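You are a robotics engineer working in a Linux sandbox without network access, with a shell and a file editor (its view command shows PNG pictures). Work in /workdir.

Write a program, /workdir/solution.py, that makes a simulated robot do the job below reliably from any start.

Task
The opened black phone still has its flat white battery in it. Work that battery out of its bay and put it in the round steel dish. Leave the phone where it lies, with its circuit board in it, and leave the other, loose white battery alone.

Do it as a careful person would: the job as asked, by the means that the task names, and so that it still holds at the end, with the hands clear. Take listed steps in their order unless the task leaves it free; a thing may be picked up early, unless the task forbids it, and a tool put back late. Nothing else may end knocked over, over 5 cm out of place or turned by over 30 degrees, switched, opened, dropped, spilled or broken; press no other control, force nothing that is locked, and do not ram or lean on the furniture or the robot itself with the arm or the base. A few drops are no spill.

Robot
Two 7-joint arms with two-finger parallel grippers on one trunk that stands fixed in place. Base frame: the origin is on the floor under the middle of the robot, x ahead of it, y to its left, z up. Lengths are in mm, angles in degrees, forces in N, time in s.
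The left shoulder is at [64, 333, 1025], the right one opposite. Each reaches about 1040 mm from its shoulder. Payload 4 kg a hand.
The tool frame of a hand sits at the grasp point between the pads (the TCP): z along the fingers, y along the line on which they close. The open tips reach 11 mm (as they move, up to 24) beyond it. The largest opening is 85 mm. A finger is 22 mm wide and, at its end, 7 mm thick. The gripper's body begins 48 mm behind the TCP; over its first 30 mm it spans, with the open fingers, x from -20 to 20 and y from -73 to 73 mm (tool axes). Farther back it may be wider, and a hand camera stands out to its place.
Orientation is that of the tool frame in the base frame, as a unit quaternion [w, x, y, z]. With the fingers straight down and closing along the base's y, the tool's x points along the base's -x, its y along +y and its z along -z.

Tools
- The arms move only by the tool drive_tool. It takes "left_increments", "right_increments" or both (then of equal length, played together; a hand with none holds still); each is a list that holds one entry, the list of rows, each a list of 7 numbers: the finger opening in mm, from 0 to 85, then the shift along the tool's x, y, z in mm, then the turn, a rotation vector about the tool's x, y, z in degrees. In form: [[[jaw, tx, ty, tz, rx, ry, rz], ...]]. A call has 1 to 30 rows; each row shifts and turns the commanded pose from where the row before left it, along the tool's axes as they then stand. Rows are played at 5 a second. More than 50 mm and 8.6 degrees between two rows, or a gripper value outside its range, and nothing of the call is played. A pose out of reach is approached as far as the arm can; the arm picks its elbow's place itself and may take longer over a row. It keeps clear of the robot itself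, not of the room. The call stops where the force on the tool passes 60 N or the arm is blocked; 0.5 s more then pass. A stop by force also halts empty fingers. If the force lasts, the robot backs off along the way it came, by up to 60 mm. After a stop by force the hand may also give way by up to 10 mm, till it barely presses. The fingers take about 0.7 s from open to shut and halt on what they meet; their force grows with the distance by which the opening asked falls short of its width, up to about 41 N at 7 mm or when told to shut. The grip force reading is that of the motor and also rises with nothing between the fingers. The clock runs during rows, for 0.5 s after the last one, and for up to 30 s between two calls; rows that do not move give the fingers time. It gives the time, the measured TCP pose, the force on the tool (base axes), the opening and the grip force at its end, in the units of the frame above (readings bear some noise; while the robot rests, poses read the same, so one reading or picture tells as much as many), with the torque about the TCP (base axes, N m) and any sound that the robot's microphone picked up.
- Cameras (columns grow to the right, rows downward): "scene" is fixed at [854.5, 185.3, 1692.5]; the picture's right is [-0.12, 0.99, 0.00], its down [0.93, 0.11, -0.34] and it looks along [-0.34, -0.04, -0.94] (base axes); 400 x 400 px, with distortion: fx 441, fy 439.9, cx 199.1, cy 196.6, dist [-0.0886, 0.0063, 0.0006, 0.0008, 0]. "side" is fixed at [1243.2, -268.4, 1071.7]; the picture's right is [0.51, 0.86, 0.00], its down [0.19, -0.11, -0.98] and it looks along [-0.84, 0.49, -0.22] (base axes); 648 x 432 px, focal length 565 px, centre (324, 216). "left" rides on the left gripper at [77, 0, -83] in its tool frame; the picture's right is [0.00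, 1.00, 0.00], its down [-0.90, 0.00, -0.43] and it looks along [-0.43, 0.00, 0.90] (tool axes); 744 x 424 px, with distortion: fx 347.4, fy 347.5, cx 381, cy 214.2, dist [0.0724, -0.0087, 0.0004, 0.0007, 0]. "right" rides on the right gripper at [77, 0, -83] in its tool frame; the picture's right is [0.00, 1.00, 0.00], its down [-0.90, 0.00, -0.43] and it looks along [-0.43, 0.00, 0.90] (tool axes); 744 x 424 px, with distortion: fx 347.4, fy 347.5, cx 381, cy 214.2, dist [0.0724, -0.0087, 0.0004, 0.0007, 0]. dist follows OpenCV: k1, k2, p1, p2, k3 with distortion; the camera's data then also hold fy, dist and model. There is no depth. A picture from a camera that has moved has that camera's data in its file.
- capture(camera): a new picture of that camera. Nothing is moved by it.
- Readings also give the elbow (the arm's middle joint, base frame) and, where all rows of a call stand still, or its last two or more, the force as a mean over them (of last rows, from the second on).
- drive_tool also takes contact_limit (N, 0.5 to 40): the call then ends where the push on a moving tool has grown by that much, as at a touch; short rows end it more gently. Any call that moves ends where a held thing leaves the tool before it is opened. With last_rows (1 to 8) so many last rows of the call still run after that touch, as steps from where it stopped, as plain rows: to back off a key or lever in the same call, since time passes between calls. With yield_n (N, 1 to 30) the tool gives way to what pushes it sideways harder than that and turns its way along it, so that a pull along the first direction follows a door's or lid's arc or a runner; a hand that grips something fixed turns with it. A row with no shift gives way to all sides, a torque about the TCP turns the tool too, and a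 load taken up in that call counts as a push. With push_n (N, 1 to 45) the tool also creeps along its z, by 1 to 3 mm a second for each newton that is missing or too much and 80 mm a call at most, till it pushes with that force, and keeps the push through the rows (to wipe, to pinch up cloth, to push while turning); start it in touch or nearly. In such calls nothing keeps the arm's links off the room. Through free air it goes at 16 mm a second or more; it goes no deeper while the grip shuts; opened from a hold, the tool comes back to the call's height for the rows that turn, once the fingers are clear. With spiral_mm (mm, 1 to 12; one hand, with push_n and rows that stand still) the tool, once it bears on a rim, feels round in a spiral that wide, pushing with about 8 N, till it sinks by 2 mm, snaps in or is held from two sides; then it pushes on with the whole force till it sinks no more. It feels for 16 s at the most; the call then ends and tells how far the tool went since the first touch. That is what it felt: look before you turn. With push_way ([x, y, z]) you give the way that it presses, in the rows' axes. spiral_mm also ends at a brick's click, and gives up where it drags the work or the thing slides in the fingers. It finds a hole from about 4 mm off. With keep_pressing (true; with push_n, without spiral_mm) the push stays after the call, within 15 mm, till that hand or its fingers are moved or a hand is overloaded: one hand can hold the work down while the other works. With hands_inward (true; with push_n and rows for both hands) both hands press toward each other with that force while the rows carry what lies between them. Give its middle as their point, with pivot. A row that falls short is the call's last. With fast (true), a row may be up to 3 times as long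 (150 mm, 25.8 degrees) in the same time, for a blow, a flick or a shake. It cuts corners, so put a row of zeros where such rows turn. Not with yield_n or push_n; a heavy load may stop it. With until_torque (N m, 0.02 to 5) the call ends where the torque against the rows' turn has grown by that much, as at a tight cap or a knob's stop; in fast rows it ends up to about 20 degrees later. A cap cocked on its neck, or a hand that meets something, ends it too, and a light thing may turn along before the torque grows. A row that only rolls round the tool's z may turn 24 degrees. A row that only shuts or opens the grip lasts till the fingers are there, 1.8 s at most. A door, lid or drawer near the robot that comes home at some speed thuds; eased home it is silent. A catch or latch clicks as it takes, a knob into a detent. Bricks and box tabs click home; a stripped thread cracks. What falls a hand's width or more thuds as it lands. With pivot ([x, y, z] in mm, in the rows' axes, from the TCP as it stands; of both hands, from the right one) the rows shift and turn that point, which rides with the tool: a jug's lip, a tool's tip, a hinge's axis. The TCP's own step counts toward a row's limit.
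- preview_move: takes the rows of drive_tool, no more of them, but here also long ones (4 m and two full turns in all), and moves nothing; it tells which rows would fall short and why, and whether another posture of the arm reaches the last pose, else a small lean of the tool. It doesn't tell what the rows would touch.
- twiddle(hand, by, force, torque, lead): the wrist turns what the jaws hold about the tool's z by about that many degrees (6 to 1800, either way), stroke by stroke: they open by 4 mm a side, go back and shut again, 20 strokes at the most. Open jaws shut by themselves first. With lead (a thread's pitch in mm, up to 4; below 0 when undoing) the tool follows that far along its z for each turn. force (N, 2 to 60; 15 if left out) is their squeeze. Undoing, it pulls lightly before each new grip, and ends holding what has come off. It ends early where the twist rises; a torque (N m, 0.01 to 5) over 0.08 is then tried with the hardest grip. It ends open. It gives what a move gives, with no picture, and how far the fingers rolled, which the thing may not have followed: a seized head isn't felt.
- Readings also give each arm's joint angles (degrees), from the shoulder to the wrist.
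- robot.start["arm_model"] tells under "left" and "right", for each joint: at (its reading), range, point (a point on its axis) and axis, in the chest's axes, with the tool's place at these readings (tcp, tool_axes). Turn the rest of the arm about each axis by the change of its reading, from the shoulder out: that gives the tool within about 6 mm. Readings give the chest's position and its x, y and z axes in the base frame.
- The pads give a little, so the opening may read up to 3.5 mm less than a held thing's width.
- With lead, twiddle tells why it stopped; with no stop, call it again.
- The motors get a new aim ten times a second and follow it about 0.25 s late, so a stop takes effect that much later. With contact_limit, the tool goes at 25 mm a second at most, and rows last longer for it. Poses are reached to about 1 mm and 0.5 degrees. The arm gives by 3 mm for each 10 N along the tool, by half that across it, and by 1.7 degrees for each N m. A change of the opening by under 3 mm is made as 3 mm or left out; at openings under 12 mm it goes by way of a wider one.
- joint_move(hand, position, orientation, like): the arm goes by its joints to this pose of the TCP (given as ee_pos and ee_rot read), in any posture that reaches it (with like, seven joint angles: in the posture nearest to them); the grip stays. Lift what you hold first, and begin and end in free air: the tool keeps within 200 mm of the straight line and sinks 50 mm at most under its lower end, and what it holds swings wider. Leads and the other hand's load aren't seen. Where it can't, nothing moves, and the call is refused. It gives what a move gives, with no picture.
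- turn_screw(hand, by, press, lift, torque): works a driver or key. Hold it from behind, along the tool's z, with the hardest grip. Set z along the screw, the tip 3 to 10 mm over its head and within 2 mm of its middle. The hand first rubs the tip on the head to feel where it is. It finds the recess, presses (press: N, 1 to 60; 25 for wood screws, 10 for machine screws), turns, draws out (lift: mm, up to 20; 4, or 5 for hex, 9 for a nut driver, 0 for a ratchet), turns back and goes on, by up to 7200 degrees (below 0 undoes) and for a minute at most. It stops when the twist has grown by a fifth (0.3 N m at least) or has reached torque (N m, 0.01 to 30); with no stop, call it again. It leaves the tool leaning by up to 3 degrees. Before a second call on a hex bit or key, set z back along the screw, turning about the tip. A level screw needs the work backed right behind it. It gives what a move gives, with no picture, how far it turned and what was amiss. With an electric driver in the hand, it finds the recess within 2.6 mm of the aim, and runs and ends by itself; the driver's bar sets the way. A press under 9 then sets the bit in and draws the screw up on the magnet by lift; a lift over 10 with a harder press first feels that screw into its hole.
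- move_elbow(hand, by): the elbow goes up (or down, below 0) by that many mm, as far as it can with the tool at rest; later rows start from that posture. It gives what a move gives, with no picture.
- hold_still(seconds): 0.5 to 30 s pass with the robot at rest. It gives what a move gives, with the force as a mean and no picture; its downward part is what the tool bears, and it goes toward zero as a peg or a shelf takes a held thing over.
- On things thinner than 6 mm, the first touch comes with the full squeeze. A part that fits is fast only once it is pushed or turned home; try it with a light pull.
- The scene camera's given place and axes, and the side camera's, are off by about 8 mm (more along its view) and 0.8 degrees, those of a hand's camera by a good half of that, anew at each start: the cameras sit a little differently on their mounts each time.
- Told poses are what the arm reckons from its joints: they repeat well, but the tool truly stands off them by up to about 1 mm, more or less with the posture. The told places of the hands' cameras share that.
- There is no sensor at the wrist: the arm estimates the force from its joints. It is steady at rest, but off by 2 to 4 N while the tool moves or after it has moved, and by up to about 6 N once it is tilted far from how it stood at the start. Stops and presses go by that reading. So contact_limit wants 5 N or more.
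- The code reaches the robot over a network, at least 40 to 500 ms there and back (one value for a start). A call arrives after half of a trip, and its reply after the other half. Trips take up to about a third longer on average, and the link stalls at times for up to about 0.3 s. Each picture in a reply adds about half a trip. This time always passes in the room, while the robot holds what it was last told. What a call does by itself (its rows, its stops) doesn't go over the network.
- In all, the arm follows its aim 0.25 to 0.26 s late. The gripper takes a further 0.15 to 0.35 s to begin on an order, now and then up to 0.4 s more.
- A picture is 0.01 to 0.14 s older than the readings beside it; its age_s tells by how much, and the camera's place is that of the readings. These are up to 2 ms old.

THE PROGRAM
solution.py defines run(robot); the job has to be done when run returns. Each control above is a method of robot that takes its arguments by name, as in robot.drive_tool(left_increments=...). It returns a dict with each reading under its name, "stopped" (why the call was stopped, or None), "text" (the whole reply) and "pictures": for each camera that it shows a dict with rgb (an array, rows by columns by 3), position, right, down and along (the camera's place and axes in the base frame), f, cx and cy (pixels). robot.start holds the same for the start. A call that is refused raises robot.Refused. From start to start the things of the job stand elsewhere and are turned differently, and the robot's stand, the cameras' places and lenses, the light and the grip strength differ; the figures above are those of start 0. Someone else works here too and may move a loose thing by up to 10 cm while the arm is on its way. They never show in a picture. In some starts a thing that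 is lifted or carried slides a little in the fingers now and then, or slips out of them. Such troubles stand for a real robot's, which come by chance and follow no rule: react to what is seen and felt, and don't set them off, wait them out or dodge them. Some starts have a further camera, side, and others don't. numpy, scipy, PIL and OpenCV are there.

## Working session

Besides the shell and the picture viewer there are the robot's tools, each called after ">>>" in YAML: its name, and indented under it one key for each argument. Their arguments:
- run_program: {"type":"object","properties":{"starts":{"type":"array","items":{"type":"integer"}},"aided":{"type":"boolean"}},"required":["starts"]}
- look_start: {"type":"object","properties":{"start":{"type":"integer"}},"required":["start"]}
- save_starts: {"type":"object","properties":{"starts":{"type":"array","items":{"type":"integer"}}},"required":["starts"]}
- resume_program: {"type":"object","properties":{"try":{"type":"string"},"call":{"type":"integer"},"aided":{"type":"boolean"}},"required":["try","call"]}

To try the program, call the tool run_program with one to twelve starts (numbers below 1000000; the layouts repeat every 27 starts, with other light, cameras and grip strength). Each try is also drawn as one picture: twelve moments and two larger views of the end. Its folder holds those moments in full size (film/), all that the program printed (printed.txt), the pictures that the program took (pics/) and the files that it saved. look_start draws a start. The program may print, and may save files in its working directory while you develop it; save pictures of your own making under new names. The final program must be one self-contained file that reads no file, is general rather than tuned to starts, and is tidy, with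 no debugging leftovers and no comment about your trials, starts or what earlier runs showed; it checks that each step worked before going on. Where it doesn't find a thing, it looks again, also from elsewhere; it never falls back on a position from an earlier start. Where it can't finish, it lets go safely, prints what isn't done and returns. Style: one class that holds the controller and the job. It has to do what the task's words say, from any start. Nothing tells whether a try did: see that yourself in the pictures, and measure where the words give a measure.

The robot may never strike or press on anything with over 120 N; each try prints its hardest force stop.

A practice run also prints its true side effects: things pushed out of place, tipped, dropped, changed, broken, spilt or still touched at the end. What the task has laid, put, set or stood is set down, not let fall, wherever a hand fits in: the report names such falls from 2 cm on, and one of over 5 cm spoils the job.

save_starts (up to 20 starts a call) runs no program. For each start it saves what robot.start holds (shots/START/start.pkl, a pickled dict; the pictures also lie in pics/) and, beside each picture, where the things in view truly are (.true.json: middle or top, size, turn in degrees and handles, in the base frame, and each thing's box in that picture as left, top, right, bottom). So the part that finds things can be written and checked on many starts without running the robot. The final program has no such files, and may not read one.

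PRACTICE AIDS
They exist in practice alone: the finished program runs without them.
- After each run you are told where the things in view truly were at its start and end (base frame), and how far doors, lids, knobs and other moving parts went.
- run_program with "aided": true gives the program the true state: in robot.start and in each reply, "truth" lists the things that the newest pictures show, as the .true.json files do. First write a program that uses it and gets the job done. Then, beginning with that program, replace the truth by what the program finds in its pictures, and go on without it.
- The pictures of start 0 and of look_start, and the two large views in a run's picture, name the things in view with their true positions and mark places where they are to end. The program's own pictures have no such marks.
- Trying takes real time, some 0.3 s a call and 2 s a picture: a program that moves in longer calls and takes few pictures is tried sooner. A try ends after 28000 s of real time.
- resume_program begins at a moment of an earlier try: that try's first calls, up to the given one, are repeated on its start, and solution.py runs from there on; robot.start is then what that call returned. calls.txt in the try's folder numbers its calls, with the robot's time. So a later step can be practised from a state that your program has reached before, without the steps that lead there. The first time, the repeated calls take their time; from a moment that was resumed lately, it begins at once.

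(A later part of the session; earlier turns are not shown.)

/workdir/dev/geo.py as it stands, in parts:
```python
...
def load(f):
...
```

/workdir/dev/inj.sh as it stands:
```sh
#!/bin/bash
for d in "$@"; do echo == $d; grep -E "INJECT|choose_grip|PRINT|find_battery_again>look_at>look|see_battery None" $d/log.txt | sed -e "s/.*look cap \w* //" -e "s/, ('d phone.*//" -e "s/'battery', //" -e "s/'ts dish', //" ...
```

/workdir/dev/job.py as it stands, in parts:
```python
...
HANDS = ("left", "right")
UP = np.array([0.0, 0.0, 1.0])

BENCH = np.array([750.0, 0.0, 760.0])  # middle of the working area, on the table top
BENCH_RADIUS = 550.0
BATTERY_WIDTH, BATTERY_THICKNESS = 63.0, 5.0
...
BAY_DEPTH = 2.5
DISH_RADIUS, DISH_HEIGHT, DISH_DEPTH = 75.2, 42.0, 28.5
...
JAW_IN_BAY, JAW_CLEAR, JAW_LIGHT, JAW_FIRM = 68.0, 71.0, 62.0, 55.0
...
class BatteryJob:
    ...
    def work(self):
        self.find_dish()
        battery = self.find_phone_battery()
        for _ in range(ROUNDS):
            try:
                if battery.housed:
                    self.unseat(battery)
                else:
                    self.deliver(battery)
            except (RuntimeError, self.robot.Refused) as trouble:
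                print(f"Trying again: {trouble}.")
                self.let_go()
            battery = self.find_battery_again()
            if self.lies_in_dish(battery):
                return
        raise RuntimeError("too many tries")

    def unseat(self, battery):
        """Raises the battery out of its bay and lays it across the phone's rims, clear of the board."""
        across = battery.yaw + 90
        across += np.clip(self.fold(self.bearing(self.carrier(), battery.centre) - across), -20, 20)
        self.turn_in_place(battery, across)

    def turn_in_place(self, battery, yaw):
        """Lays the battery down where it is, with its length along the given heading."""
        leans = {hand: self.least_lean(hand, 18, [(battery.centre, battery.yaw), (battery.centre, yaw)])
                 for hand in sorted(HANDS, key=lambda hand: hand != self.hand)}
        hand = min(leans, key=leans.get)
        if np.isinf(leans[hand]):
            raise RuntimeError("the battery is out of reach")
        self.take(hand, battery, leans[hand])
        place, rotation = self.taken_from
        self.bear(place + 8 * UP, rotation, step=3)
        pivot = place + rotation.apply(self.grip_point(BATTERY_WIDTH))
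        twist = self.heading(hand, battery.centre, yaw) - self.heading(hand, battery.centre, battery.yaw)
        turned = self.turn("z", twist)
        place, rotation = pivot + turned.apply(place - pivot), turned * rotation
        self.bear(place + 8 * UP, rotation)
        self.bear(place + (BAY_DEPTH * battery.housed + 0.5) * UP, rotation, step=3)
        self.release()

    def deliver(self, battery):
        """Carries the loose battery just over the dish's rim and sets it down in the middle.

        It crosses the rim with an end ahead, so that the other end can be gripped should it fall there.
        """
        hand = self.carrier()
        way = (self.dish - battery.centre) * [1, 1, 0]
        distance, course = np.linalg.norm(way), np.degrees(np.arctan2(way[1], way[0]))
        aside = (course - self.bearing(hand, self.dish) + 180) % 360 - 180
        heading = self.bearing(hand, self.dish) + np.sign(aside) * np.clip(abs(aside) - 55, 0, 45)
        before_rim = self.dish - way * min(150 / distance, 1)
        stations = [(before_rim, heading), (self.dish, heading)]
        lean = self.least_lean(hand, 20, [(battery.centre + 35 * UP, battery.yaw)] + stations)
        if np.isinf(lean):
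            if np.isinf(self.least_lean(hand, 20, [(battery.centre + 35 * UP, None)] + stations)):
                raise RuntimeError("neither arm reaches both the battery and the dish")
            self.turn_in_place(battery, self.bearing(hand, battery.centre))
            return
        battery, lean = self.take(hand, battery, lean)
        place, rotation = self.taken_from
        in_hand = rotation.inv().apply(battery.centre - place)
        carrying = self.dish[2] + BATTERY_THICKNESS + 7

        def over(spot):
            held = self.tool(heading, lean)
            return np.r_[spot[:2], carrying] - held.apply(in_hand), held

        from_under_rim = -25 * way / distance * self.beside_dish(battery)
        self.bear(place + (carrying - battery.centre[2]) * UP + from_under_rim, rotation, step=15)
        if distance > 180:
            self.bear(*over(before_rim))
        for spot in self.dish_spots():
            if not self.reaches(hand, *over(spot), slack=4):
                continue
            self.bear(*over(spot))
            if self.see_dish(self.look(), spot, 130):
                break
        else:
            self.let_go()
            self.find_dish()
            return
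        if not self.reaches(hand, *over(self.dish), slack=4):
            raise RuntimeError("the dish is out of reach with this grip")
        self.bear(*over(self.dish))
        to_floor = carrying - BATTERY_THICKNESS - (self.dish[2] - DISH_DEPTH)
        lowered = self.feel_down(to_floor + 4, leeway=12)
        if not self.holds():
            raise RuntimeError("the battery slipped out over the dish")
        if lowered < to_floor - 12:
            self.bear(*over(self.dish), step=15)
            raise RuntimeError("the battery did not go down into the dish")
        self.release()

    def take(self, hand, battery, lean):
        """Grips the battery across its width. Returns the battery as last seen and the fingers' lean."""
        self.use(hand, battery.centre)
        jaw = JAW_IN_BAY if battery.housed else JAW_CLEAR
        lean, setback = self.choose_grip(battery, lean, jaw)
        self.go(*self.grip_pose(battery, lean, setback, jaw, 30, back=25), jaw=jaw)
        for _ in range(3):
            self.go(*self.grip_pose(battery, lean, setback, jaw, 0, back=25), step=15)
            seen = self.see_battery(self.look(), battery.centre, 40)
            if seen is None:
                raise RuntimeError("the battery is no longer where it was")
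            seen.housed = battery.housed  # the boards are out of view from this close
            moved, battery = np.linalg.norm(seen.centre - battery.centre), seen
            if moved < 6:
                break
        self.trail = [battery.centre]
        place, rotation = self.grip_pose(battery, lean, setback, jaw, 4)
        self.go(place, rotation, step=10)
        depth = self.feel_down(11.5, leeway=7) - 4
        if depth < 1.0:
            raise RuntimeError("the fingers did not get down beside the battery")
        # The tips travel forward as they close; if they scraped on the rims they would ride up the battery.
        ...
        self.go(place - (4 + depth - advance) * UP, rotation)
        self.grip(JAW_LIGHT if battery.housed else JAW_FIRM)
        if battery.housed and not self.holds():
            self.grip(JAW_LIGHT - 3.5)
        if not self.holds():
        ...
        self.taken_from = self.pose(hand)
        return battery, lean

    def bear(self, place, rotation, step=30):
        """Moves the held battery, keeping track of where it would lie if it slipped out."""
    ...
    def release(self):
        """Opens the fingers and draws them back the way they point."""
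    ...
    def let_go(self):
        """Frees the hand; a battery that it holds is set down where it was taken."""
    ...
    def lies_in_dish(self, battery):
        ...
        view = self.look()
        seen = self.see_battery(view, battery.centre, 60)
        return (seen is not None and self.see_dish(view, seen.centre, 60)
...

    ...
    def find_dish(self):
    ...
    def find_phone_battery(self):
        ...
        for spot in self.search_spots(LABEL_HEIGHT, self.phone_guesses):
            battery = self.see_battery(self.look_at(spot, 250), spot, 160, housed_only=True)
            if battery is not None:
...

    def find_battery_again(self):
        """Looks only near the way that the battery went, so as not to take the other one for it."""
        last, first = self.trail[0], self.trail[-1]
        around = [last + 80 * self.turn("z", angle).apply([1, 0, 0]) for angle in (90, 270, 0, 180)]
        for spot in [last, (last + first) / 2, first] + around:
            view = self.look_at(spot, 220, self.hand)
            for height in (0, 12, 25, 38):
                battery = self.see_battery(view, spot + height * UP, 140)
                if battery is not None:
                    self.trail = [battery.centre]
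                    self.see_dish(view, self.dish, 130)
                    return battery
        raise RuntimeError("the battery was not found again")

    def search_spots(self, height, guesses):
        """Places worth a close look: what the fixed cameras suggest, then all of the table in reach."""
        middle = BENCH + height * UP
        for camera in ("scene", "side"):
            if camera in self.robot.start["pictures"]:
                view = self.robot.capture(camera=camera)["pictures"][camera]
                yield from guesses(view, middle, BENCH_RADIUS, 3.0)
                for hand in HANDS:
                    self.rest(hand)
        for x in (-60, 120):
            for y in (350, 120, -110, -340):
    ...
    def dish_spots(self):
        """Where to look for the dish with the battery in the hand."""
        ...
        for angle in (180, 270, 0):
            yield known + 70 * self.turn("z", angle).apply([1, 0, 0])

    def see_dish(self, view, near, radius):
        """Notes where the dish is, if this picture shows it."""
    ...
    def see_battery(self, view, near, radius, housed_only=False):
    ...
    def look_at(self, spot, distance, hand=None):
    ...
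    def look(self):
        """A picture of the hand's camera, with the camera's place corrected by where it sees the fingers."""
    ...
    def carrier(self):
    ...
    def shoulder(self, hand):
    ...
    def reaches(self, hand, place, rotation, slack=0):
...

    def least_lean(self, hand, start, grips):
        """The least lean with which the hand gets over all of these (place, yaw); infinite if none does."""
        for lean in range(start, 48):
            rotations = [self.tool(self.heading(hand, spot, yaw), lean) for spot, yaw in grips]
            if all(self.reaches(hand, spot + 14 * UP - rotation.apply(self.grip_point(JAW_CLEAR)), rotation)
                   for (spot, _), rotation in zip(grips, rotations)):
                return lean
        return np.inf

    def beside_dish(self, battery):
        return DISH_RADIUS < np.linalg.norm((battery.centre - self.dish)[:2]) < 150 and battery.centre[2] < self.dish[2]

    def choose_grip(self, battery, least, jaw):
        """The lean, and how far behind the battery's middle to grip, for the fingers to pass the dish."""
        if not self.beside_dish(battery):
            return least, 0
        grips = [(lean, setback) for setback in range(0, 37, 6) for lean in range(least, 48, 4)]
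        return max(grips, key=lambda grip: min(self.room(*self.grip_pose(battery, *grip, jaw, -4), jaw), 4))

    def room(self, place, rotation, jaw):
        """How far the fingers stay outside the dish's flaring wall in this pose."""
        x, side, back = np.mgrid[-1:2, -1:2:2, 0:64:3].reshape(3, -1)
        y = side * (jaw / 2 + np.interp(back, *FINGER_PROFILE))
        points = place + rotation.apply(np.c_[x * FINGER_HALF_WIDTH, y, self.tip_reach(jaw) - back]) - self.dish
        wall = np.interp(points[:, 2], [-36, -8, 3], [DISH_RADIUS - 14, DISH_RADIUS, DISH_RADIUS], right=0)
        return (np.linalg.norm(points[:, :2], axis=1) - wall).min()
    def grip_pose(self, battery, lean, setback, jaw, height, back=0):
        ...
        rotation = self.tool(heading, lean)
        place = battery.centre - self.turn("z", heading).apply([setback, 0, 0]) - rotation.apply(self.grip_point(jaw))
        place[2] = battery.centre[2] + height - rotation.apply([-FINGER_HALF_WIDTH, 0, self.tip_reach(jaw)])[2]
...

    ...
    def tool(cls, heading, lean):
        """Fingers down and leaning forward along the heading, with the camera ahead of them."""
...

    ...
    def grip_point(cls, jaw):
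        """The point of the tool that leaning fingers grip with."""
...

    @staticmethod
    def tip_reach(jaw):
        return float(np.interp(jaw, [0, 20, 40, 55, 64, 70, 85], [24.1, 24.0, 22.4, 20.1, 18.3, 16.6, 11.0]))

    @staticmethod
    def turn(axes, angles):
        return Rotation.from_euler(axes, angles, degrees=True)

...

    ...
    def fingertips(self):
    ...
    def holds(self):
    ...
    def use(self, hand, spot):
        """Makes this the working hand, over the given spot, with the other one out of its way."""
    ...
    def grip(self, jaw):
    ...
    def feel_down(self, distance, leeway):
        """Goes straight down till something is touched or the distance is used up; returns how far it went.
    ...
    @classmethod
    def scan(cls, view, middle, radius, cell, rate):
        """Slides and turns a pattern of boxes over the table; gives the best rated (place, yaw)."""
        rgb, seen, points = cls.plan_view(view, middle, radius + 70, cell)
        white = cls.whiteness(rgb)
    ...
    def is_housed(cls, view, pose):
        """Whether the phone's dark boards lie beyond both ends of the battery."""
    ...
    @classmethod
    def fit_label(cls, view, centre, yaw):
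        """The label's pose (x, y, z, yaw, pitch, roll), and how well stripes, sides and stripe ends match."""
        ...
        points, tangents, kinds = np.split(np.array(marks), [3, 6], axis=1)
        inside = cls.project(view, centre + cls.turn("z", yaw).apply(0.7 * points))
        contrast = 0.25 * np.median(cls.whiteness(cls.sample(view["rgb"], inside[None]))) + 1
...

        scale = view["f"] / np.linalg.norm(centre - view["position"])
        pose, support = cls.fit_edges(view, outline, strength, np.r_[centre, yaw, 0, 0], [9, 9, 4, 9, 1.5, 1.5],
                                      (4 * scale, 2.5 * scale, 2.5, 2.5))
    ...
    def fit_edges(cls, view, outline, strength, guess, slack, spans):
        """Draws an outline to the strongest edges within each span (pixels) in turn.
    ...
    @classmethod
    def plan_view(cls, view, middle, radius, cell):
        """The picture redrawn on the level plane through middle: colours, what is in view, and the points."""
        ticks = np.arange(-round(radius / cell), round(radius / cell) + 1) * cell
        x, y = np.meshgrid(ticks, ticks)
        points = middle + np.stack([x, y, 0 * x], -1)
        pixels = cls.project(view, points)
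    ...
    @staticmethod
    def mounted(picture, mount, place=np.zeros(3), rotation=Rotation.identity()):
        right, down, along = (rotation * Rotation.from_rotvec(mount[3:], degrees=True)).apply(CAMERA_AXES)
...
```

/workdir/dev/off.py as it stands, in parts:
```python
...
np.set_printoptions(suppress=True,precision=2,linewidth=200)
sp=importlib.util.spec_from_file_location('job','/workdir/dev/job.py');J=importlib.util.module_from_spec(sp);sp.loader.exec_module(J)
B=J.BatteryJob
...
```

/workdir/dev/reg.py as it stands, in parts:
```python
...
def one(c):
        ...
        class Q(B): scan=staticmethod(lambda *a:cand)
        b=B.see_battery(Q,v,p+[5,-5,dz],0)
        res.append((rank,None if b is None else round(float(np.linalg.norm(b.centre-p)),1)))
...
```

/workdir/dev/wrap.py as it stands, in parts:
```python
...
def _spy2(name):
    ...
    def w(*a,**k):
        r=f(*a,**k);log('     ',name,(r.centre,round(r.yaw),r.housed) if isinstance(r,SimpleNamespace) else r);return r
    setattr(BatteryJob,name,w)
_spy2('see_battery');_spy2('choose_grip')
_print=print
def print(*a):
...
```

```bash
cd /workdir; dev/inj.sh runs/025*
```

```text
== runs/025_start0
      choose_grip (20, 0)
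[([752, 32, 769], -22, 0), ([697, 360, 781], -168, 0)
      choose_grip (20, 0)
INJECT 120
[([717, 243, 763], 43, 1), ([697, 360, 781], -168, 0)
      choose_grip (32, 0)
INJECT 106
[([723, 251, 762], 29, 0), ([697, 360, 781], -168, 0)
      choose_grip (36, 24)
INJECT 96
[([712, 254, 762], 24, 0), ([697, 360, 781], -168, 0)
      choose_grip (44, 24)
INJECT 86
[([704, 256, 762], 16, 0), ([697, 360, 781], -168, 0)
      choose_grip (40, 36)
INJECT 76
[([715, 257, 762], 6, 0), ([697, 360, 781], -168, 0)
      choose_grip (40, 36)
PRINT Trying again: the fingers did not get hold of the battery.
[([717, 259, 762], 6, 0), ([692, 362, 781], -162, 0)
      choose_grip (44, 36)
PRINT Trying again: the fingers did not get hold of the battery.
[([718, 261, 762], 6, 0), ([691, 363, 781], -161, 0)
      choose_grip (44, 36)
PRINT Trying again: the fingers did not get hold of the battery.
[([721, 256, 762], 7, 0), ([678, 351, 781], -149, 0)
      choose_grip (46, 36)
PRINT Trying again: the fingers did not get down beside the battery.
[([721, 256, 762], 7, 0), ([666, 346, 781], -132, 0)
      choose_grip (18, 0)
PRINT Trying again: the fingers did not get down beside the battery.
[([723, 255, 762], 7, 0), ([682, 343, 781], -140, 0)
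      choose_grip (46, 36)
PRINT Trying again: the fingers did not get down beside the battery.
[([723, 254, 762], 7, 0), ([679, 343, 781], -135, 0)
PRINT Not done: the battery is not known to be in the dish (too many tries).
max elbow y: 341
== runs/025_start19
      choose_grip (18, 0)
[([675, -111, 769], 158, 0), ([724, 139, 781], -5, 0)
      choose_grip (20, 0)
[([674, -112, 769], 160, 0), ([724, 139, 781], -5, 0)
      choose_grip (20, 0)
INJECT 120
[([702, 21, 767], -163, 3), ([724, 139, 781], -5, 0)
      choose_grip (28, 0)
INJECT 106
[([710, 33, 765], -167, 1), ([724, 139, 781], -5, 0)
      choose_grip (40, 18)
INJECT 96
[([715, 40, 786], -165, 46), ([724, 139, 781], -5, 0)
      4       see_battery None
[([715, 40, 786], -165, 46), ([724, 139, 781], -5, 0)
      4       see_battery None
[([715, 40, 786], -165, 46), ([724, 139, 781], -5, 0)
      4       see_battery None
[([715, 40, 786], -165, 46), ([724, 139, 781], -5, 0)
      4       see_battery None
[([715, 40, 786], -165, 46), ([724, 139, 781], -5, 0)
      2       see_battery None
      choose_grip (44, 36)
      see_battery None
PRINT Trying again: the battery is no longer where it was.
[([715, 40, 786], -165, 46), ([724, 139, 781], -5, 0)
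      4       see_battery None
[([715, 40, 786], -165, 46), ([724, 139, 781], -5, 0)
      4       see_battery None
[([715, 40, 786], -165, 46), ([724, 139, 781], -5, 0)
      4       see_battery None
[([715, 40, 786], -165, 46), ([724, 139, 781], -5, 0)
      4       see_battery None
[([715, 40, 786], -165, 46), ([724, 139, 781], -5, 0)
      see_battery None
      choose_grip (24, 36)
      see_battery None
PRINT Trying again: the battery is no longer where it was.
[([715, 40, 786], -165, 46), ([724, 139, 781], -5, 0)
      4       see_battery None
[([715, 40, 786], -165, 46), ([724, 139, 781], -5, 0)
      3       see_battery None
      choose_grip (20, 0)
      see_battery None
PRINT Trying again: the battery is no longer where it was.
[([715, 40, 786], -165, 46), ([724, 139, 781], -5, 0)
      see_battery None
      choose_grip (44, 36)
      see_battery None
PRINT Trying again: the battery is no longer where it was.
[([715, 40, 786], -165, 46), ([724, 139, 781], -5, 0)
      2       see_battery None
      choose_grip (20, 0)
      see_battery None
PRINT Trying again: the battery is no longer where it was.
[([715, 40, 786], -165, 46), ([724, 139, 781], -5, 0)
      4       see_battery None
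[([715, 40, 786], -165, 46), ([724, 139, 781], -5, 0)
      4       see_battery None
[([715, 40, 786], -165, 46), ([724, 139, 781], -5, 0)
      4       see_battery None
[([715, 40, 786], -165, 46), ([724, 139, 781], -5, 0)
      4       see_battery None
[([715, 40, 786], -165, 46), ([724, 139, 781], -5, 0)
      4       see_battery None
[([715, 40, 786], -165, 46), ([724, 139, 781], -5, 0)
      4       see_battery None
[([715, 40, 786], -165, 46), ([724, 139, 781], -5, 0)
      4       see_battery None
PRINT Not done: the battery is not known to be in the dish (the battery was not found again).
max elbow y: 335
== runs/025_start79
      choose_grip (18, 0)
[([676, -186, 769], 159, 0), ([941, 60, 781], 92, 0)
      choose_grip (39, 0)
INJECT 120
[([858, -21, 766], 165, 4), ([981, 16, 781], 91, 0)
PRINT Trying again: neither arm reaches both the battery and the dish.
[([858, -21, 766], 165, 4), ([981, 16, 781], 91, 0)
PRINT Trying again: neither arm reaches both the battery and the dish.
[([858, -21, 766], 165, 4), ([981, 16, 781], 91, 0)
PRINT Trying again: neither arm reaches both the battery and the dish.
[([858, -21, 766], 165, 4), ([981, 16, 781], 91, 0)
PRINT Trying again: neither arm reaches both the battery and the dish.
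[([858, -21, 766], 165, 4), ([981, 16, 781], 91, 0)
PRINT Trying again: neither arm reaches both the battery and the dish.
[([858, -21, 766], 165, 4), ([981, 16, 781], 91, 0)
PRINT Trying again: neither arm reaches both the battery and the dish.
[([858, -21, 766], 165, 4), ([981, 16, 781], 91, 0)
PRINT Trying again: neither arm reaches both the battery and the dish.
[([858, -21, 766], 165, 4), ([981, 16, 781], 91, 0)
PRINT Trying again: neither arm reaches both the battery and the dish.
[([858, -21, 766], 165, 4), ([981, 16, 781], 91, 0)
PRINT Trying again: neither arm reaches both the battery and the dish.
[([858, -21, 766], 165, 4), ([981, 16, 781], 91, 0)
PRINT Trying again: neither arm reaches both the battery and the dish.
[([858, -21, 766], 165, 4), ([981, 16, 781], 91, 0)
PRINT Not done: the battery is not known to be in the dish (too many tries).
max elbow y: 329
```

```bash
cd /workdir; python - <<'EOF'
import re
s=open('dev/job.py').read()
def rep(a,b):
    global s
    assert s.count(a)>=1,a
    s=s.replace(a,b)
def put(name,text):
    global s
    s,n=re.subn(r'    def %s\(.*?\n\n(?=    (def |@|# ---))'%name,lambda m:text+'\n',s,count=1,flags=re.S);assert n,name
rep("""                    self.unseat(battery)
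""","""                    self.unseat(battery)
                elif battery.leaning:
                    self.lay_flat(battery)
""")
put('turn_in_place','''    def turn_in_place(self, battery, yaw):
        """Lays the battery down where it is, with its length along the given heading."""
        headings = {hand: [self.heading(hand, battery.centre, line) for line in (battery.yaw, yaw)]
                    for hand in sorted(HANDS, key=lambda hand: hand != self.hand)}
        leans = {hand: self.least_lean(hand, 18, [(battery.centre, heading) for heading in headings[hand]])
                 for hand in headings}
        hand = min(leans, key=leans.get)
        self.take(hand, battery, leans[hand])
        place, rotation = self.taken_from
        self.bear(place + 8 * UP, rotation, step=3)
        pivot = place + rotation.apply(self.grip_point(BATTERY_WIDTH))
        turned = self.turn("z", headings[hand][1] - headings[hand][0])
        place, rotation = pivot + turned.apply(place - pivot), turned * rotation
        self.bear(place + 8 * UP, rotation)
        self.bear(place + (BAY_DEPTH * battery.housed + 0.5) * UP, rotation, step=3)
        self.release()

    def lay_flat(self, battery):
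        """Draws a battery that leans on the dish away from it and lowers it to the table."""
        heading = self.heading(self.hand, battery.centre, battery.yaw)
        self.take(self.hand, battery, self.least_lean(self.hand, 20, [(battery.centre, heading)]))
        place, rotation = self.taken_from
        self.bear(place + 5 * UP - 40 * self.ahead(self.course(battery)), rotation, step=8)
        self.feel_down(self.fingertips()[2] - BENCH[2] - 2, leeway=10)
        self.release()
''')
put('deliver','''    def deliver(self, battery):
        """Carries the loose battery just over the dish's rim and sets it down in the middle."""
        hand = self.carrier()
        heading, gate, lean = self.plan_crossing(hand, battery)
        if np.isinf(lean):
            raise RuntimeError("the dish is out of reach")
        lifted = battery.centre + 35 * UP
        lean = self.least_lean(hand, lean, [(lifted, self.heading(hand, lifted, battery.yaw))])
        if lean > self.least_lean(hand, 40, [(lifted, self.bearing(hand, lifted)), (self.dish, heading)]) + 8:
            self.turn_in_place(battery, self.bearing(hand, battery.centre))
            return
        battery, lean = self.take(hand, battery, lean)
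        place, rotation = self.taken_from
        in_hand = rotation.inv().apply(battery.centre - place)
        carrying = self.dish[2] + BATTERY_THICKNESS + 7

        def over(spot):
            held = self.tool(heading, lean)
            return np.r_[spot[:2], carrying] - held.apply(in_hand), held

        from_under_rim = -25 * self.ahead(self.course(battery)) * self.beside_dish(battery)
        self.bear(place + (carrying - battery.centre[2]) * UP + from_under_rim, rotation, step=15)
        self.bear(*over(gate))
        for spot in self.dish_spots():
            if not self.reaches(hand, *over(spot), slack=4):
                continue
            self.bear(*over(spot))
            if self.see_dish(self.look(), spot, 130):
                break
        else:
            self.let_go()
            self.find_dish()
            return
        if not self.reaches(hand, *over(self.dish), slack=4):
            heading = self.bearing(hand, self.dish)
        if not self.reaches(hand, *over(self.dish), slack=4):
            raise RuntimeError("the dish is out of reach with this grip")
        self.bear(*over(self.dish))
        to_floor = carrying - BATTERY_THICKNESS - (self.dish[2] - DISH_DEPTH)
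        lowered = self.feel_down(to_floor + 4, leeway=12)
        if not self.holds():
            raise RuntimeError("the battery slipped out over the dish")
        if lowered < to_floor - 15:
            self.bear(*over(self.dish), step=15)
            raise RuntimeError("the battery did not go down into the dish")
        self.release()
''')
rep("""        self.use(hand, battery.centre)
        jaw = JAW_IN_BAY""","""        if np.isinf(lean):
            raise RuntimeError("the battery is out of reach")
        self.use(hand, battery.centre)
        jaw = JAW_IN_BAY""")
rep("seen = self.see_battery(self.look(), battery.centre, 40)","seen = self.see_battery(self.look(), [(battery.centre, battery.slope, 40)])")
rep("""        self.grip(JAW_LIGHT if battery.housed else JAW_FIRM)
        if battery.housed and not self.holds():
""","""        lightly = battery.housed or battery.leaning
        self.grip(JAW_LIGHT if lightly else JAW_FIRM)
        if lightly and not self.holds():
""")
rep("seen = self.see_battery(view, battery.centre, 60)","seen = self.see_battery(view, [(battery.centre, battery.slope, 60)])")
rep("self.see_battery(self.look_at(spot, 250), spot, 160, housed_only=True)","self.see_battery(self.look_at(spot, 250), [(spot, LEVEL, 160)], housed_only=True)")
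put('find_battery_again','''    def find_battery_again(self):
        """Looks only near the way that the battery went, so as not to take the other one for it."""
        last, first = self.trail[0], self.trail[-1]
        around = [last + 80 * self.ahead(angle) for angle in (90, 270, 0, 180)]
        for spot in [last, (last + first) / 2, first] + around:
            view = self.look_at(spot, 220, self.hand)
            self.see_dish(view, self.dish, 130)
            battery = self.see_battery(view, self.resting_planes(spot))
            if battery is not None:
                self.trail = [battery.centre]
                return battery
        raise RuntimeError("the battery was not found again")

    def resting_planes(self, spot):
        """Planes near the spot that the battery may lie in: level up to the dish's rim, or leaning on that."""
        for height in (0, 12, 25, 38):
            yield spot + height * UP, LEVEL, 140
        for angle in range(0, 360, 20):
            for tilt in (28, 36, 44):
                slope = self.turn("ZY", [angle, tilt])
                middle = self.dish + DISH_RADIUS * self.ahead(angle) + slope.apply([30, 0, BATTERY_THICKNESS])
                if np.linalg.norm(middle - spot) < 100:
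                    yield middle, slope, 30
''')
put('see_battery','''    def see_battery(self, view, planes, housed_only=False):
        """The battery as this picture shows it best in one of the planes (middle, slope, radius), or None."""
        battery, best = None, 0
        for middle, slope, radius in planes:
            for centre, yaw in self.scan(view, middle, radius, 1.0, self.rate_label, slope):
                angles = (slope * self.turn("z", yaw)).as_euler("ZYX", degrees=True)
                sight = (view["position"] - centre) / np.linalg.norm(view["position"] - centre)
                for nearer in (0, -6, 6):
                    pose, support = self.fit_label(view, np.r_[centre + nearer * sight, angles])
                    housed = self.is_housed(view, pose)
                    if min(support[0], max(support[1:])) > 0.45 and sum(support) > best and housed >= housed_only:
                        best = sum(support)
                        battery = SimpleNamespace(centre=pose[:3], yaw=pose[3], slope=self.turn("ZYX", pose[3:]),
                                                  housed=housed, leaning=np.hypot(*pose[4:]) > 15)
                if best > 1.9:
                    return battery
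        return battery
''')
rep("""yield known + 70 * self.turn("z", angle).apply([1, 0, 0])""","yield known + 70 * self.ahead(angle)")
put('heading','''    def course(self, battery):
        x, y, _ = self.dish - battery.centre
        return np.degrees(np.arctan2(y, x))

    def heading(self, hand, spot, yaw):
        """Of the two headings along a line, the one that points away from the shoulder."""
        bearing = self.bearing(hand, spot)
        return bearing + self.fold(yaw - bearing)
''')
put('least_lean','''    def least_lean(self, hand, start, grips):
        """The least lean with which the hand gets over all of these (place, heading); infinite if none does."""
        for lean in range(start, 66):
            rotations = [self.tool(heading, lean) for _, heading in grips]
            if all(self.reaches(hand, spot + 14 * UP - rotation.apply(self.grip_point(JAW_CLEAR)), rotation)
                   for (spot, _), rotation in zip(grips, rotations)):
                return lean
        return np.inf

    def plan_crossing(self, hand, battery):
        """The heading along which to cross the rim, the point before it where that starts, and the lean.

        The battery crosses end first: should it fall there, it can still be gripped by its sides.
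        """
        bearing = self.bearing(hand, self.dish)
        aside = np.clip((self.course(battery) - bearing + 180) % 360 - 180, -110, 110)
        run_up = min(np.linalg.norm((self.dish - battery.centre)[:2]) + 25 * self.beside_dish(battery), 150)
        options = []
        for detour in np.linspace(0, aside, 12):
            heading = bearing + aside - detour
            gate = self.dish - run_up * self.ahead(heading)
            lean = self.least_lean(hand, 20, [(gate, heading), (self.dish, heading)])
            options.append((lean + 0.3 * abs(detour), (heading, gate, lean)))
        return min(options, key=lambda option: option[0])[1]
''')
rep("range(least, 48, 4)","range(least, max(least + 1, 48), 4)")
rep("""self.turn("z", heading).apply([setback, 0, 0])""","setback * self.ahead(heading)")
rep("""    @staticmethod
    def fold(angle):""","""    @staticmethod
    def ahead(heading):
        return np.array([np.cos(np.radians(heading)), np.sin(np.radians(heading)), 0])

    @staticmethod
    def fold(angle):""")
rep("UP = np.array([0.0, 0.0, 1.0])\n","UP = np.array([0.0, 0.0, 1.0])\nLEVEL = Rotation.identity()\n")
rep("def scan(cls, view, middle, radius, cell, rate):","def scan(cls, view, middle, radius, cell, rate, slope=LEVEL):")
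rep("cls.plan_view(view, middle, radius + 70, cell)","cls.plan_view(view, middle, radius + 70, cell, slope)")
rep("Slides and turns a pattern of boxes over the table;","Slides and turns a pattern of boxes over a plane;")
rep("def plan_view(cls, view, middle, radius, cell):","def plan_view(cls, view, middle, radius, cell, slope=LEVEL):")
rep("redrawn on the level plane through middle","redrawn on a plane through middle")
rep("points = middle + np.stack([x, y, 0 * x], -1)","points = middle + np.stack([x, y, 0 * x], -1) @ slope.as_matrix().T")
rep("def fit_label(cls, view, centre, yaw):","def fit_label(cls, view, guess):")
rep("""centre + cls.turn("z", yaw).apply(0.7 * points)""","""guess[:3] + cls.turn("ZYX", guess[3:]).apply(0.7 * points)""")
rep("""        scale = view["f"] / np.linalg.norm(centre - view["position"])
        pose, support = cls.fit_edges(view, outline, strength, np.r_[centre, yaw, 0, 0], [9, 9, 4, 9, 1.5, 1.5],""","""        scale = view["f"] / np.linalg.norm(guess[:3] - view["position"])
        pose, support = cls.fit_edges(view, outline, strength, guess, [9, 9, 4, 9, 1.5, 1.5],""")
rep("rotation=Rotation.identity()):","rotation=LEVEL):")
open('dev/job.py','w').write(s)
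s=open('dev/wrap.py').read()
s=s.replace("(r.centre,round(r.yaw),r.housed)","(r.centre,r.slope.as_euler('ZYX',degrees=True),r.housed)").replace("_spy2('choose_grip')","_spy2('choose_grip');_spy2('plan_crossing')")
open('dev/wrap.py','w').write(s)
s=open('dev/reg.py').read()
s=s.replace("B.see_battery(Q,v,p+[5,-5,dz],0)","B.see_battery(Q,v,[(p+[5,-5,dz],J.LEVEL,0)])")
open('dev/reg.py','w').write(s)
EOF
python - <<'EOF'
import sys,time;sys.path.insert(0,'/workdir/dev')
from off import *
from types import SimpleNamespace as NS
import pickle
# leaning detection on the pictures of the stuck try
log=[l for l in open('runs/025_start19/log.txt') if ' cap ' in l]
pics=[f for f in sorted(glob.glob('runs/025_start19/pics/*.png')) if '/000' not in f]
j=B.__new__(B);j.dish=np.array([724,139,802.])
n=0
for l,f in zip(log,pics):
    if '786.0' in l and 'find_battery_again' in l and n<4:
        n+=1;t=time.time();b=j.see_battery(view(f,85),j.resting_planes(np.array([715,40,769.])))
        print(f,b and (b.centre,b.slope.as_euler('ZYX',degrees=True),b.leaning),'%.1fs'%(time.time()-t))
# crossing plans
for s in range(27):
    T={}
    for f in glob.glob(f'shots/{s}/**/*.true.json',recursive=True):
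        d=json.load(open(f)); d=d if isinstance(d,list) else d.get('things',d)
        for t in d: T[t['name']]=t
    j.robot=NS(start=pickle.load(open(f'shots/{s}/start.pkl','rb')));j.dish=np.r_[T['steel parts dish']['centre'][:2],802.]
    b=NS(centre=np.array(T['phone battery']['centre'])+[0,0,4.5]);h=j.carrier()
    hd,g,l=j.plan_crossing(h,b)
    print(s,h[0],'course %.0f head %.0f lean %s'%(j.course(b),hd,l),g[:2].round(),'pick lean',j.least_lean(h,20,[(b.centre+35*J.UP,j.bearing(h,b.centre))]),end=' | ')
EOF
```

```text
runs/025_start19/pics/112_left.png (array([713.23,  37.77, 788.55]), array([14.2 , -1.07, 44.63]), np.True_) 6.1s
runs/025_start19/pics/115_left.png (array([713.21,  38.01, 788.03]), array([14.69, -0.03, 45.14]), np.True_) 4.9s
runs/025_start19/pics/117_left.png (array([713.06,  37.81, 787.56]), array([14.72, -0.15, 45.2 ]), np.True_) 4.9s
runs/025_start19/pics/120_left.png (array([712.24,  40.6 , 790.61]), array([15.3 , -0.75, 42.96]), np.True_) 5.5s
0 l course 100 head 100 lean 20 [723. 212.] pick lean 20 | 1 l course 92 head 92 lean 20 [715. 273.] pick lean 20 | 2 l course 74 head 74 lean 20 [708. 273.] pick lean 20 | 3 l course 69 head 69 lean 20 [723.  84.] pick lean 20 | 4 l course 79 head 53 lean 20 [685.  -4.] pick lean 20 | 5 l course 95 head 95 lean 20 [656.  84.] pick lean 20 | 6 l course 58 head 53 lean 20 [736. 145.] pick lean 20 | 7 l course 83 head 83 lean 20 [747. 213.] pick lean 20 | 8 l course 87 head 59 lean 20 [661.  15.] pick lean 21 | 9 l course 101 head 101 lean 20 [675. 110.] pick lean 20 | 10 l course 87 head 87 lean 20 [680. 251.] pick lean 20 | 11 l course 85 head 60 lean 20 [726.  91.] pick lean 24 | 12 l course 87 head 87 lean 20 [698. 155.] pick lean 20 | 13 l course 76 head 33 lean 27 [764. 212.] pick lean 28 | 14 l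 course 95 head 64 lean 20 [682.  -5.] pick lean 30 | 15 l course 84 head 67 lean 20 [702.  66.] pick lean 20 | 16 l course 87 head 79 lean 20 [713.  95.] pick lean 23 | 17 l course 84 head 57 lean 20 [676.  15.] pick lean 25 | 18 l course 86 head 86 lean 20 [695. 200.] pick lean 20 | 19 l course 78 head 70 lean 20 [672.  -2.] pick lean 20 | 20 l course 81 head 81 lean 20 [699. 219.] pick lean 20 | 21 l course 63 head 17 lean 22 [729. 160.] pick lean 20 | 22 l course 87 head 87 lean 20 [659. 108.] pick lean 20 | 23 l course 74 head 74 lean 20 [709. 237.] pick lean 20 | 24 l course 85 head 85 lean 20 [742. 242.] pick lean 20 | 25 l course 42 head -1 lean 41 [791.  62.] pick lean 20 | 26 l course 86 head 86 lean 20 [737. 277.] pick lean 20 | 
```

```bash
cd /workdir && wc dev/job.py && sed -n 1,330p dev/job.py
```

```text
  799  4506 40430 dev/job.py
"""Works the battery out of the opened phone and lays it in the steel dish.

Only the upper half of the battery stands proud of the phone's rims, which is too little to carry it by.
So it is first pinched lightly there, raised and laid across the rims, and then taken over its whole
thickness and carried to the dish. Lengths are in mm, angles in degrees and forces in N.
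"""
from types import SimpleNamespace

import cv2
import numpy as np
from scipy.optimize import least_squares
from scipy.spatial.transform import Rotation

HANDS = ("left", "right")
UP = np.array([0.0, 0.0, 1.0])
LEVEL = Rotation.identity()

BENCH = np.array([750.0, 0.0, 760.0])  # middle of the working area, on the table top
BENCH_RADIUS = 550.0
BATTERY_WIDTH, BATTERY_THICKNESS = 63.0, 5.0
LABEL_HALF_LENGTH, LABEL_HALF_WIDTH = 39.25, 30.9  # the white part between the two yellow stripes
LABEL_HEIGHT = 9.0  # over the table, while the battery is in the phone
BAY_DEPTH = 2.5
DISH_RADIUS, DISH_HEIGHT, DISH_DEPTH = 75.2, 42.0, 28.5

WRIST_LENGTH, ARM_SPAN = 309.5, 728.0  # TCP to wrist; shoulder to wrist with the elbow still bent
REST = {"left": (450.0, 300.0, 1060.0), "right": (450.0, -380.0, 1060.0)}
CAMERA_PLACE = np.array([77.0, 0.0, -83.0])
CAMERA_AXES = np.array([[0.0, 1.0, 0.0], [-0.9028, 0.0, -0.43], [-0.43, 0.0, 0.9028]])
FINGER_HALF_WIDTH = 11.0
# A finger's visible edges: from, to and number of points, as (tool x, out from the pad, back from the tip).
FINGER_EDGES = [((-6, 0, 0), (7, 0, 0), 12), ((10, 2, 1.8), (10, 6, 1.8), 6),
                ((11, 6.6, 4), (11, 6.6, 35), 16), ((11, 1.5, 4), (11, 1.5, 35), 16),
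                ((11, 2.5, 37.4), (11, 6.5, 37.4), 6), ((-11, 0.1, 5), (-11, 0.1, 35), 16)]
FINGER_PROFILE = ([20, 35, 45, 51], [7, 14, 28, 31])  # back from the tip, and the finger's thickness there

JAW_IN_BAY, JAW_CLEAR, JAW_LIGHT, JAW_FIRM = 68.0, 71.0, 62.0, 55.0
TOUCH = 6.0
ROUNDS = 14


class BatteryJob:
    """The job, the arm control and the picture analysis that it needs."""

    def __init__(self, robot):
        self.robot = robot
        self.reading = robot.start
        self.aim = {hand: self.pose(hand) for hand in HANDS}
        self.jaw = {hand: 85.0 for hand in HANDS}
        self.mount = {hand: np.zeros(6) for hand in HANDS}
        self.hand = None  # the hand that is over the table
        self.taken_from = None  # where the hand took the battery, as long as it may hold it
        self.dish = None  # middle of the dish's rim
        self.trail = []  # where the battery is to be looked for, likeliest first

    # ------------------------------------------------------------------ the job

    def run(self):
        try:
            self.work()
            print("The battery lies in the dish.")
        except (RuntimeError, self.robot.Refused) as trouble:
            print(f"Not done: the battery is not known to be in the dish ({trouble}).")
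        try:
            self.let_go()
            self.rest(self.hand)
        except (RuntimeError, self.robot.Refused) as trouble:
            print(f"Not done: the hand could not be drawn clear ({trouble}).")

    def work(self):
        self.find_dish()
        battery = self.find_phone_battery()
        for _ in range(ROUNDS):
            try:
                if battery.housed:
                    self.unseat(battery)
                elif battery.leaning:
                    self.lay_flat(battery)
                else:
                    self.deliver(battery)
            except (RuntimeError, self.robot.Refused) as trouble:
                print(f"Trying again: {trouble}.")
                self.let_go()
            battery = self.find_battery_again()
            if self.lies_in_dish(battery):
                return
        raise RuntimeError("too many tries")

    def unseat(self, battery):
        """Raises the battery out of its bay and lays it across the phone's rims, clear of the board."""
        across = battery.yaw + 90
        across += np.clip(self.fold(self.bearing(self.carrier(), battery.centre) - across), -20, 20)
        self.turn_in_place(battery, across)

    def turn_in_place(self, battery, yaw):
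        """Lays the battery down where it is, with its length along the given heading."""
        headings = {hand: [self.heading(hand, battery.centre, line) for line in (battery.yaw, yaw)]
                    for hand in sorted(HANDS, key=lambda hand: hand != self.hand)}
        leans = {hand: self.least_lean(hand, 18, [(battery.centre, heading) for heading in headings[hand]])
                 for hand in headings}
        hand = min(leans, key=leans.get)
        self.take(hand, battery, leans[hand])
        place, rotation = self.taken_from
        self.bear(place + 8 * UP, rotation, step=3)
        pivot = place + rotation.apply(self.grip_point(BATTERY_WIDTH))
        turned = self.turn("z", headings[hand][1] - headings[hand][0])
        place, rotation = pivot + turned.apply(place - pivot), turned * rotation
        self.bear(place + 8 * UP, rotation)
        self.bear(place + (BAY_DEPTH * battery.housed + 0.5) * UP, rotation, step=3)
        self.release()

    def lay_flat(self, battery):
        """Draws a battery that leans on the dish away from it and lowers it to the table."""
        heading = self.heading(self.hand, battery.centre, battery.yaw)
        self.take(self.hand, battery, self.least_lean(self.hand, 20, [(battery.centre, heading)]))
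        place, rotation = self.taken_from
        self.bear(place + 5 * UP - 40 * self.ahead(self.course(battery)), rotation, step=8)
        self.feel_down(self.fingertips()[2] - BENCH[2] - 2, leeway=10)
        self.release()

    def deliver(self, battery):
        """Carries the loose battery just over the dish's rim and sets it down in the middle."""
        hand = self.carrier()
        heading, gate, lean = self.plan_crossing(hand, battery)
        if np.isinf(lean):
            raise RuntimeError("the dish is out of reach")
        lifted = battery.centre + 35 * UP
        lean = self.least_lean(hand, lean, [(lifted, self.heading(hand, lifted, battery.yaw))])
        if lean > self.least_lean(hand, 40, [(lifted, self.bearing(hand, lifted)), (self.dish, heading)]) + 8:
            self.turn_in_place(battery, self.bearing(hand, battery.centre))
            return
        battery, lean = self.take(hand, battery, lean)
        place, rotation = self.taken_from
        in_hand = rotation.inv().apply(battery.centre - place)
        carrying = self.dish[2] + BATTERY_THICKNESS + 7

        def over(spot):
            held = self.tool(heading, lean)
            return np.r_[spot[:2], carrying] - held.apply(in_hand), held

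        from_under_rim = -25 * self.ahead(self.course(battery)) * self.beside_dish(battery)
        self.bear(place + (carrying - battery.centre[2]) * UP + from_under_rim, rotation, step=15)
        self.bear(*over(gate))
        for spot in self.dish_spots():
            if not self.reaches(hand, *over(spot), slack=4):
                continue
            self.bear(*over(spot))
            if self.see_dish(self.look(), spot, 130):
                break
        else:
            self.let_go()
            self.find_dish()
            return
        if not self.reaches(hand, *over(self.dish), slack=4):
            heading = self.bearing(hand, self.dish)
        if not self.reaches(hand, *over(self.dish), slack=4):
            raise RuntimeError("the dish is out of reach with this grip")
        self.bear(*over(self.dish))
        to_floor = carrying - BATTERY_THICKNESS - (self.dish[2] - DISH_DEPTH)
        lowered = self.feel_down(to_floor + 4, leeway=12)
        if not self.holds():
            raise RuntimeError("the battery slipped out over the dish")
        if lowered < to_floor - 15:
            self.bear(*over(self.dish), step=15)
            raise RuntimeError("the battery did not go down into the dish")
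        self.release()

    def take(self, hand, battery, lean):
        """Grips the battery across its width. Returns the battery as last seen and the fingers' lean."""
        if np.isinf(lean):
            raise RuntimeError("the battery is out of reach")
        self.use(hand, battery.centre)
        jaw = JAW_IN_BAY if battery.housed else JAW_CLEAR
        lean, setback = self.choose_grip(battery, lean, jaw)
        self.go(*self.grip_pose(battery, lean, setback, jaw, 30, back=25), jaw=jaw)
        for _ in range(3):
            self.go(*self.grip_pose(battery, lean, setback, jaw, 0, back=25), step=15)
            seen = self.see_battery(self.look(), [(battery.centre, battery.slope, 40)])
            if seen is None:
                raise RuntimeError("the battery is no longer where it was")
            seen.housed = battery.housed  # the boards are out of view from this close
            moved, battery = np.linalg.norm(seen.centre - battery.centre), seen
            if moved < 6:
                break
        self.trail = [battery.centre]
        place, rotation = self.grip_pose(battery, lean, setback, jaw, 4)
        self.go(place, rotation, step=10)
        depth = self.feel_down(11.5, leeway=7) - 4
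        if depth < 1.0:
            raise RuntimeError("the fingers did not get down beside the battery")
        # The tips travel forward as they close; if they scraped on the rims they would ride up the battery.
        advance = (self.tip_reach(BATTERY_WIDTH) - self.tip_reach(jaw)) * np.cos(np.radians(lean))
        self.go(place - (4 + depth - advance) * UP, rotation)
        lightly = battery.housed or battery.leaning
        self.grip(JAW_LIGHT if lightly else JAW_FIRM)
        if lightly and not self.holds():
            self.grip(JAW_LIGHT - 3.5)
        if not self.holds():
            raise RuntimeError("the fingers did not get hold of the battery")
        self.taken_from = self.pose(hand)
        return battery, lean

    def bear(self, place, rotation, step=30):
        """Moves the held battery, keeping track of where it would lie if it slipped out."""
        for _ in range(3):
            arrived = self.move(place, rotation, step=step)
            self.trail.insert(0, self.on_table(self.fingertips()))
            if not self.holds():
                self.taken_from = None
                raise RuntimeError("the battery slipped out")
            if arrived:
                return
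        raise RuntimeError("the way of the battery is blocked")

    def release(self):
        """Opens the fingers and draws them back the way they point."""
        self.grip(JAW_CLEAR)
        self.taken_from = None
        place, rotation = self.pose(self.hand)
        rise = BENCH[2] + DISH_HEIGHT + 15 - self.fingertips()[2]
        if rise > 0:
            self.go(place + rise * rotation.apply(UP) / rotation.apply(UP)[2], rotation, step=20)

    def let_go(self):
        """Frees the hand; a battery that it holds is set down where it was taken."""
        if self.hand is None:
            return
        if self.taken_from is not None and self.holds():
            place, rotation = self.taken_from
            try:
                self.bear(np.r_[place[:2], max(self.aim[self.hand][0][2], place[2] + 8)], rotation)
            except RuntimeError as trouble:
                print(f"On the way back: {trouble}.")
            if self.holds():
                self.feel_down(self.aim[self.hand][0][2] - place[2] + 5, leeway=12)
        self.release()

    def lies_in_dish(self, battery):
        if np.linalg.norm((battery.centre - self.dish)[:2]) > 150:
            return False
        self.go(*self.view_pose(self.hand, battery.centre, 220), jaw=85)
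        view = self.look()
        seen = self.see_battery(view, [(battery.centre, battery.slope, 60)])
        return (seen is not None and self.see_dish(view, seen.centre, 60)
                and np.linalg.norm((seen.centre - self.dish)[:2]) < 35 and seen.centre[2] < self.dish[2] - 15)

    # ------------------------------------------------------------------ finding things

    def find_dish(self):
        for spot in self.search_spots(DISH_HEIGHT, self.dish_guesses):
            if self.see_dish(self.look_at(spot, 280), spot, 200):
                return
        raise RuntimeError("no dish was found")

    def find_phone_battery(self):
        """The battery that sits between a phone's boards; the loose one doesn't."""
        for spot in self.search_spots(LABEL_HEIGHT, self.phone_guesses):
            battery = self.see_battery(self.look_at(spot, 250), [(spot, LEVEL, 160)], housed_only=True)
            if battery is not None:
                self.trail = [battery.centre]
                return battery
        raise RuntimeError("no phone with a battery in it was found")

    def find_battery_again(self):
        """Looks only near the way that the battery went, so as not to take the other one for it."""
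        last, first = self.trail[0], self.trail[-1]
        around = [last + 80 * self.ahead(angle) for angle in (90, 270, 0, 180)]
        for spot in [last, (last + first) / 2, first] + around:
            view = self.look_at(spot, 220, self.hand)
            self.see_dish(view, self.dish, 130)
            battery = self.see_battery(view, self.resting_planes(spot))
            if battery is not None:
                self.trail = [battery.centre]
                return battery
        raise RuntimeError("the battery was not found again")

    def resting_planes(self, spot):
        """Planes near the spot that the battery may lie in: level up to the dish's rim, or leaning on that."""
        for height in (0, 12, 25, 38):
            yield spot + height * UP, LEVEL, 140
        for angle in range(0, 360, 20):
            for tilt in (28, 36, 44):
                slope = self.turn("ZY", [angle, tilt])
                middle = self.dish + DISH_RADIUS * self.ahead(angle) + slope.apply([30, 0, BATTERY_THICKNESS])
                if np.linalg.norm(middle - spot) < 100:
                    yield middle, slope, 30

    def search_spots(self, height, guesses):
        """Places worth a close look: what the fixed cameras suggest, then all of the table in reach."""
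        middle = BENCH + height * UP
        for camera in ("scene", "side"):
            if camera in self.robot.start["pictures"]:
                view = self.robot.capture(camera=camera)["pictures"][camera]
                yield from guesses(view, middle, BENCH_RADIUS, 3.0)
                for hand in HANDS:
                    self.rest(hand)
        for x in (-60, 120):
            for y in (350, 120, -110, -340):
                yield middle + [x, y, 0]

    def dish_spots(self):
        """Where to look for the dish with the battery in the hand."""
        known = self.dish
        yield known
        view = self.robot.capture(camera="scene")["pictures"]["scene"]
        yield from self.dish_guesses(view, known, 110, 3.0)[:1]
        for angle in (180, 270, 0):
            yield known + 70 * self.ahead(angle)

    def see_dish(self, view, near, radius):
        """Notes where the dish is, if this picture shows it."""
        for guess in self.dish_guesses(view, np.r_[near[:2], BENCH[2] + DISH_HEIGHT], radius, 2.0):
            centre, support = self.fit_rim(view, guess)
            if support > 0.45:
                self.dish = centre
                return True
        return False

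    def see_battery(self, view, planes, housed_only=False):
        """The battery as this picture shows it best in one of the planes (middle, slope, radius), or None."""
        battery, best = None, 0
        for middle, slope, radius in planes:
            for centre, yaw in self.scan(view, middle, radius, 1.0, self.rate_label, slope):
                angles = (slope * self.turn("z", yaw)).as_euler("ZYX", degrees=True)
                sight = (view["position"] - centre) / np.linalg.norm(view["position"] - centre)
                for nearer in (0, -6, 6):
                    pose, support = self.fit_label(view, np.r_[centre + nearer * sight, angles])
                    housed = self.is_housed(view, pose)
                    if min(support[0], max(support[1:])) > 0.45 and sum(support) > best and housed >= housed_only:
                        best = sum(support)
```

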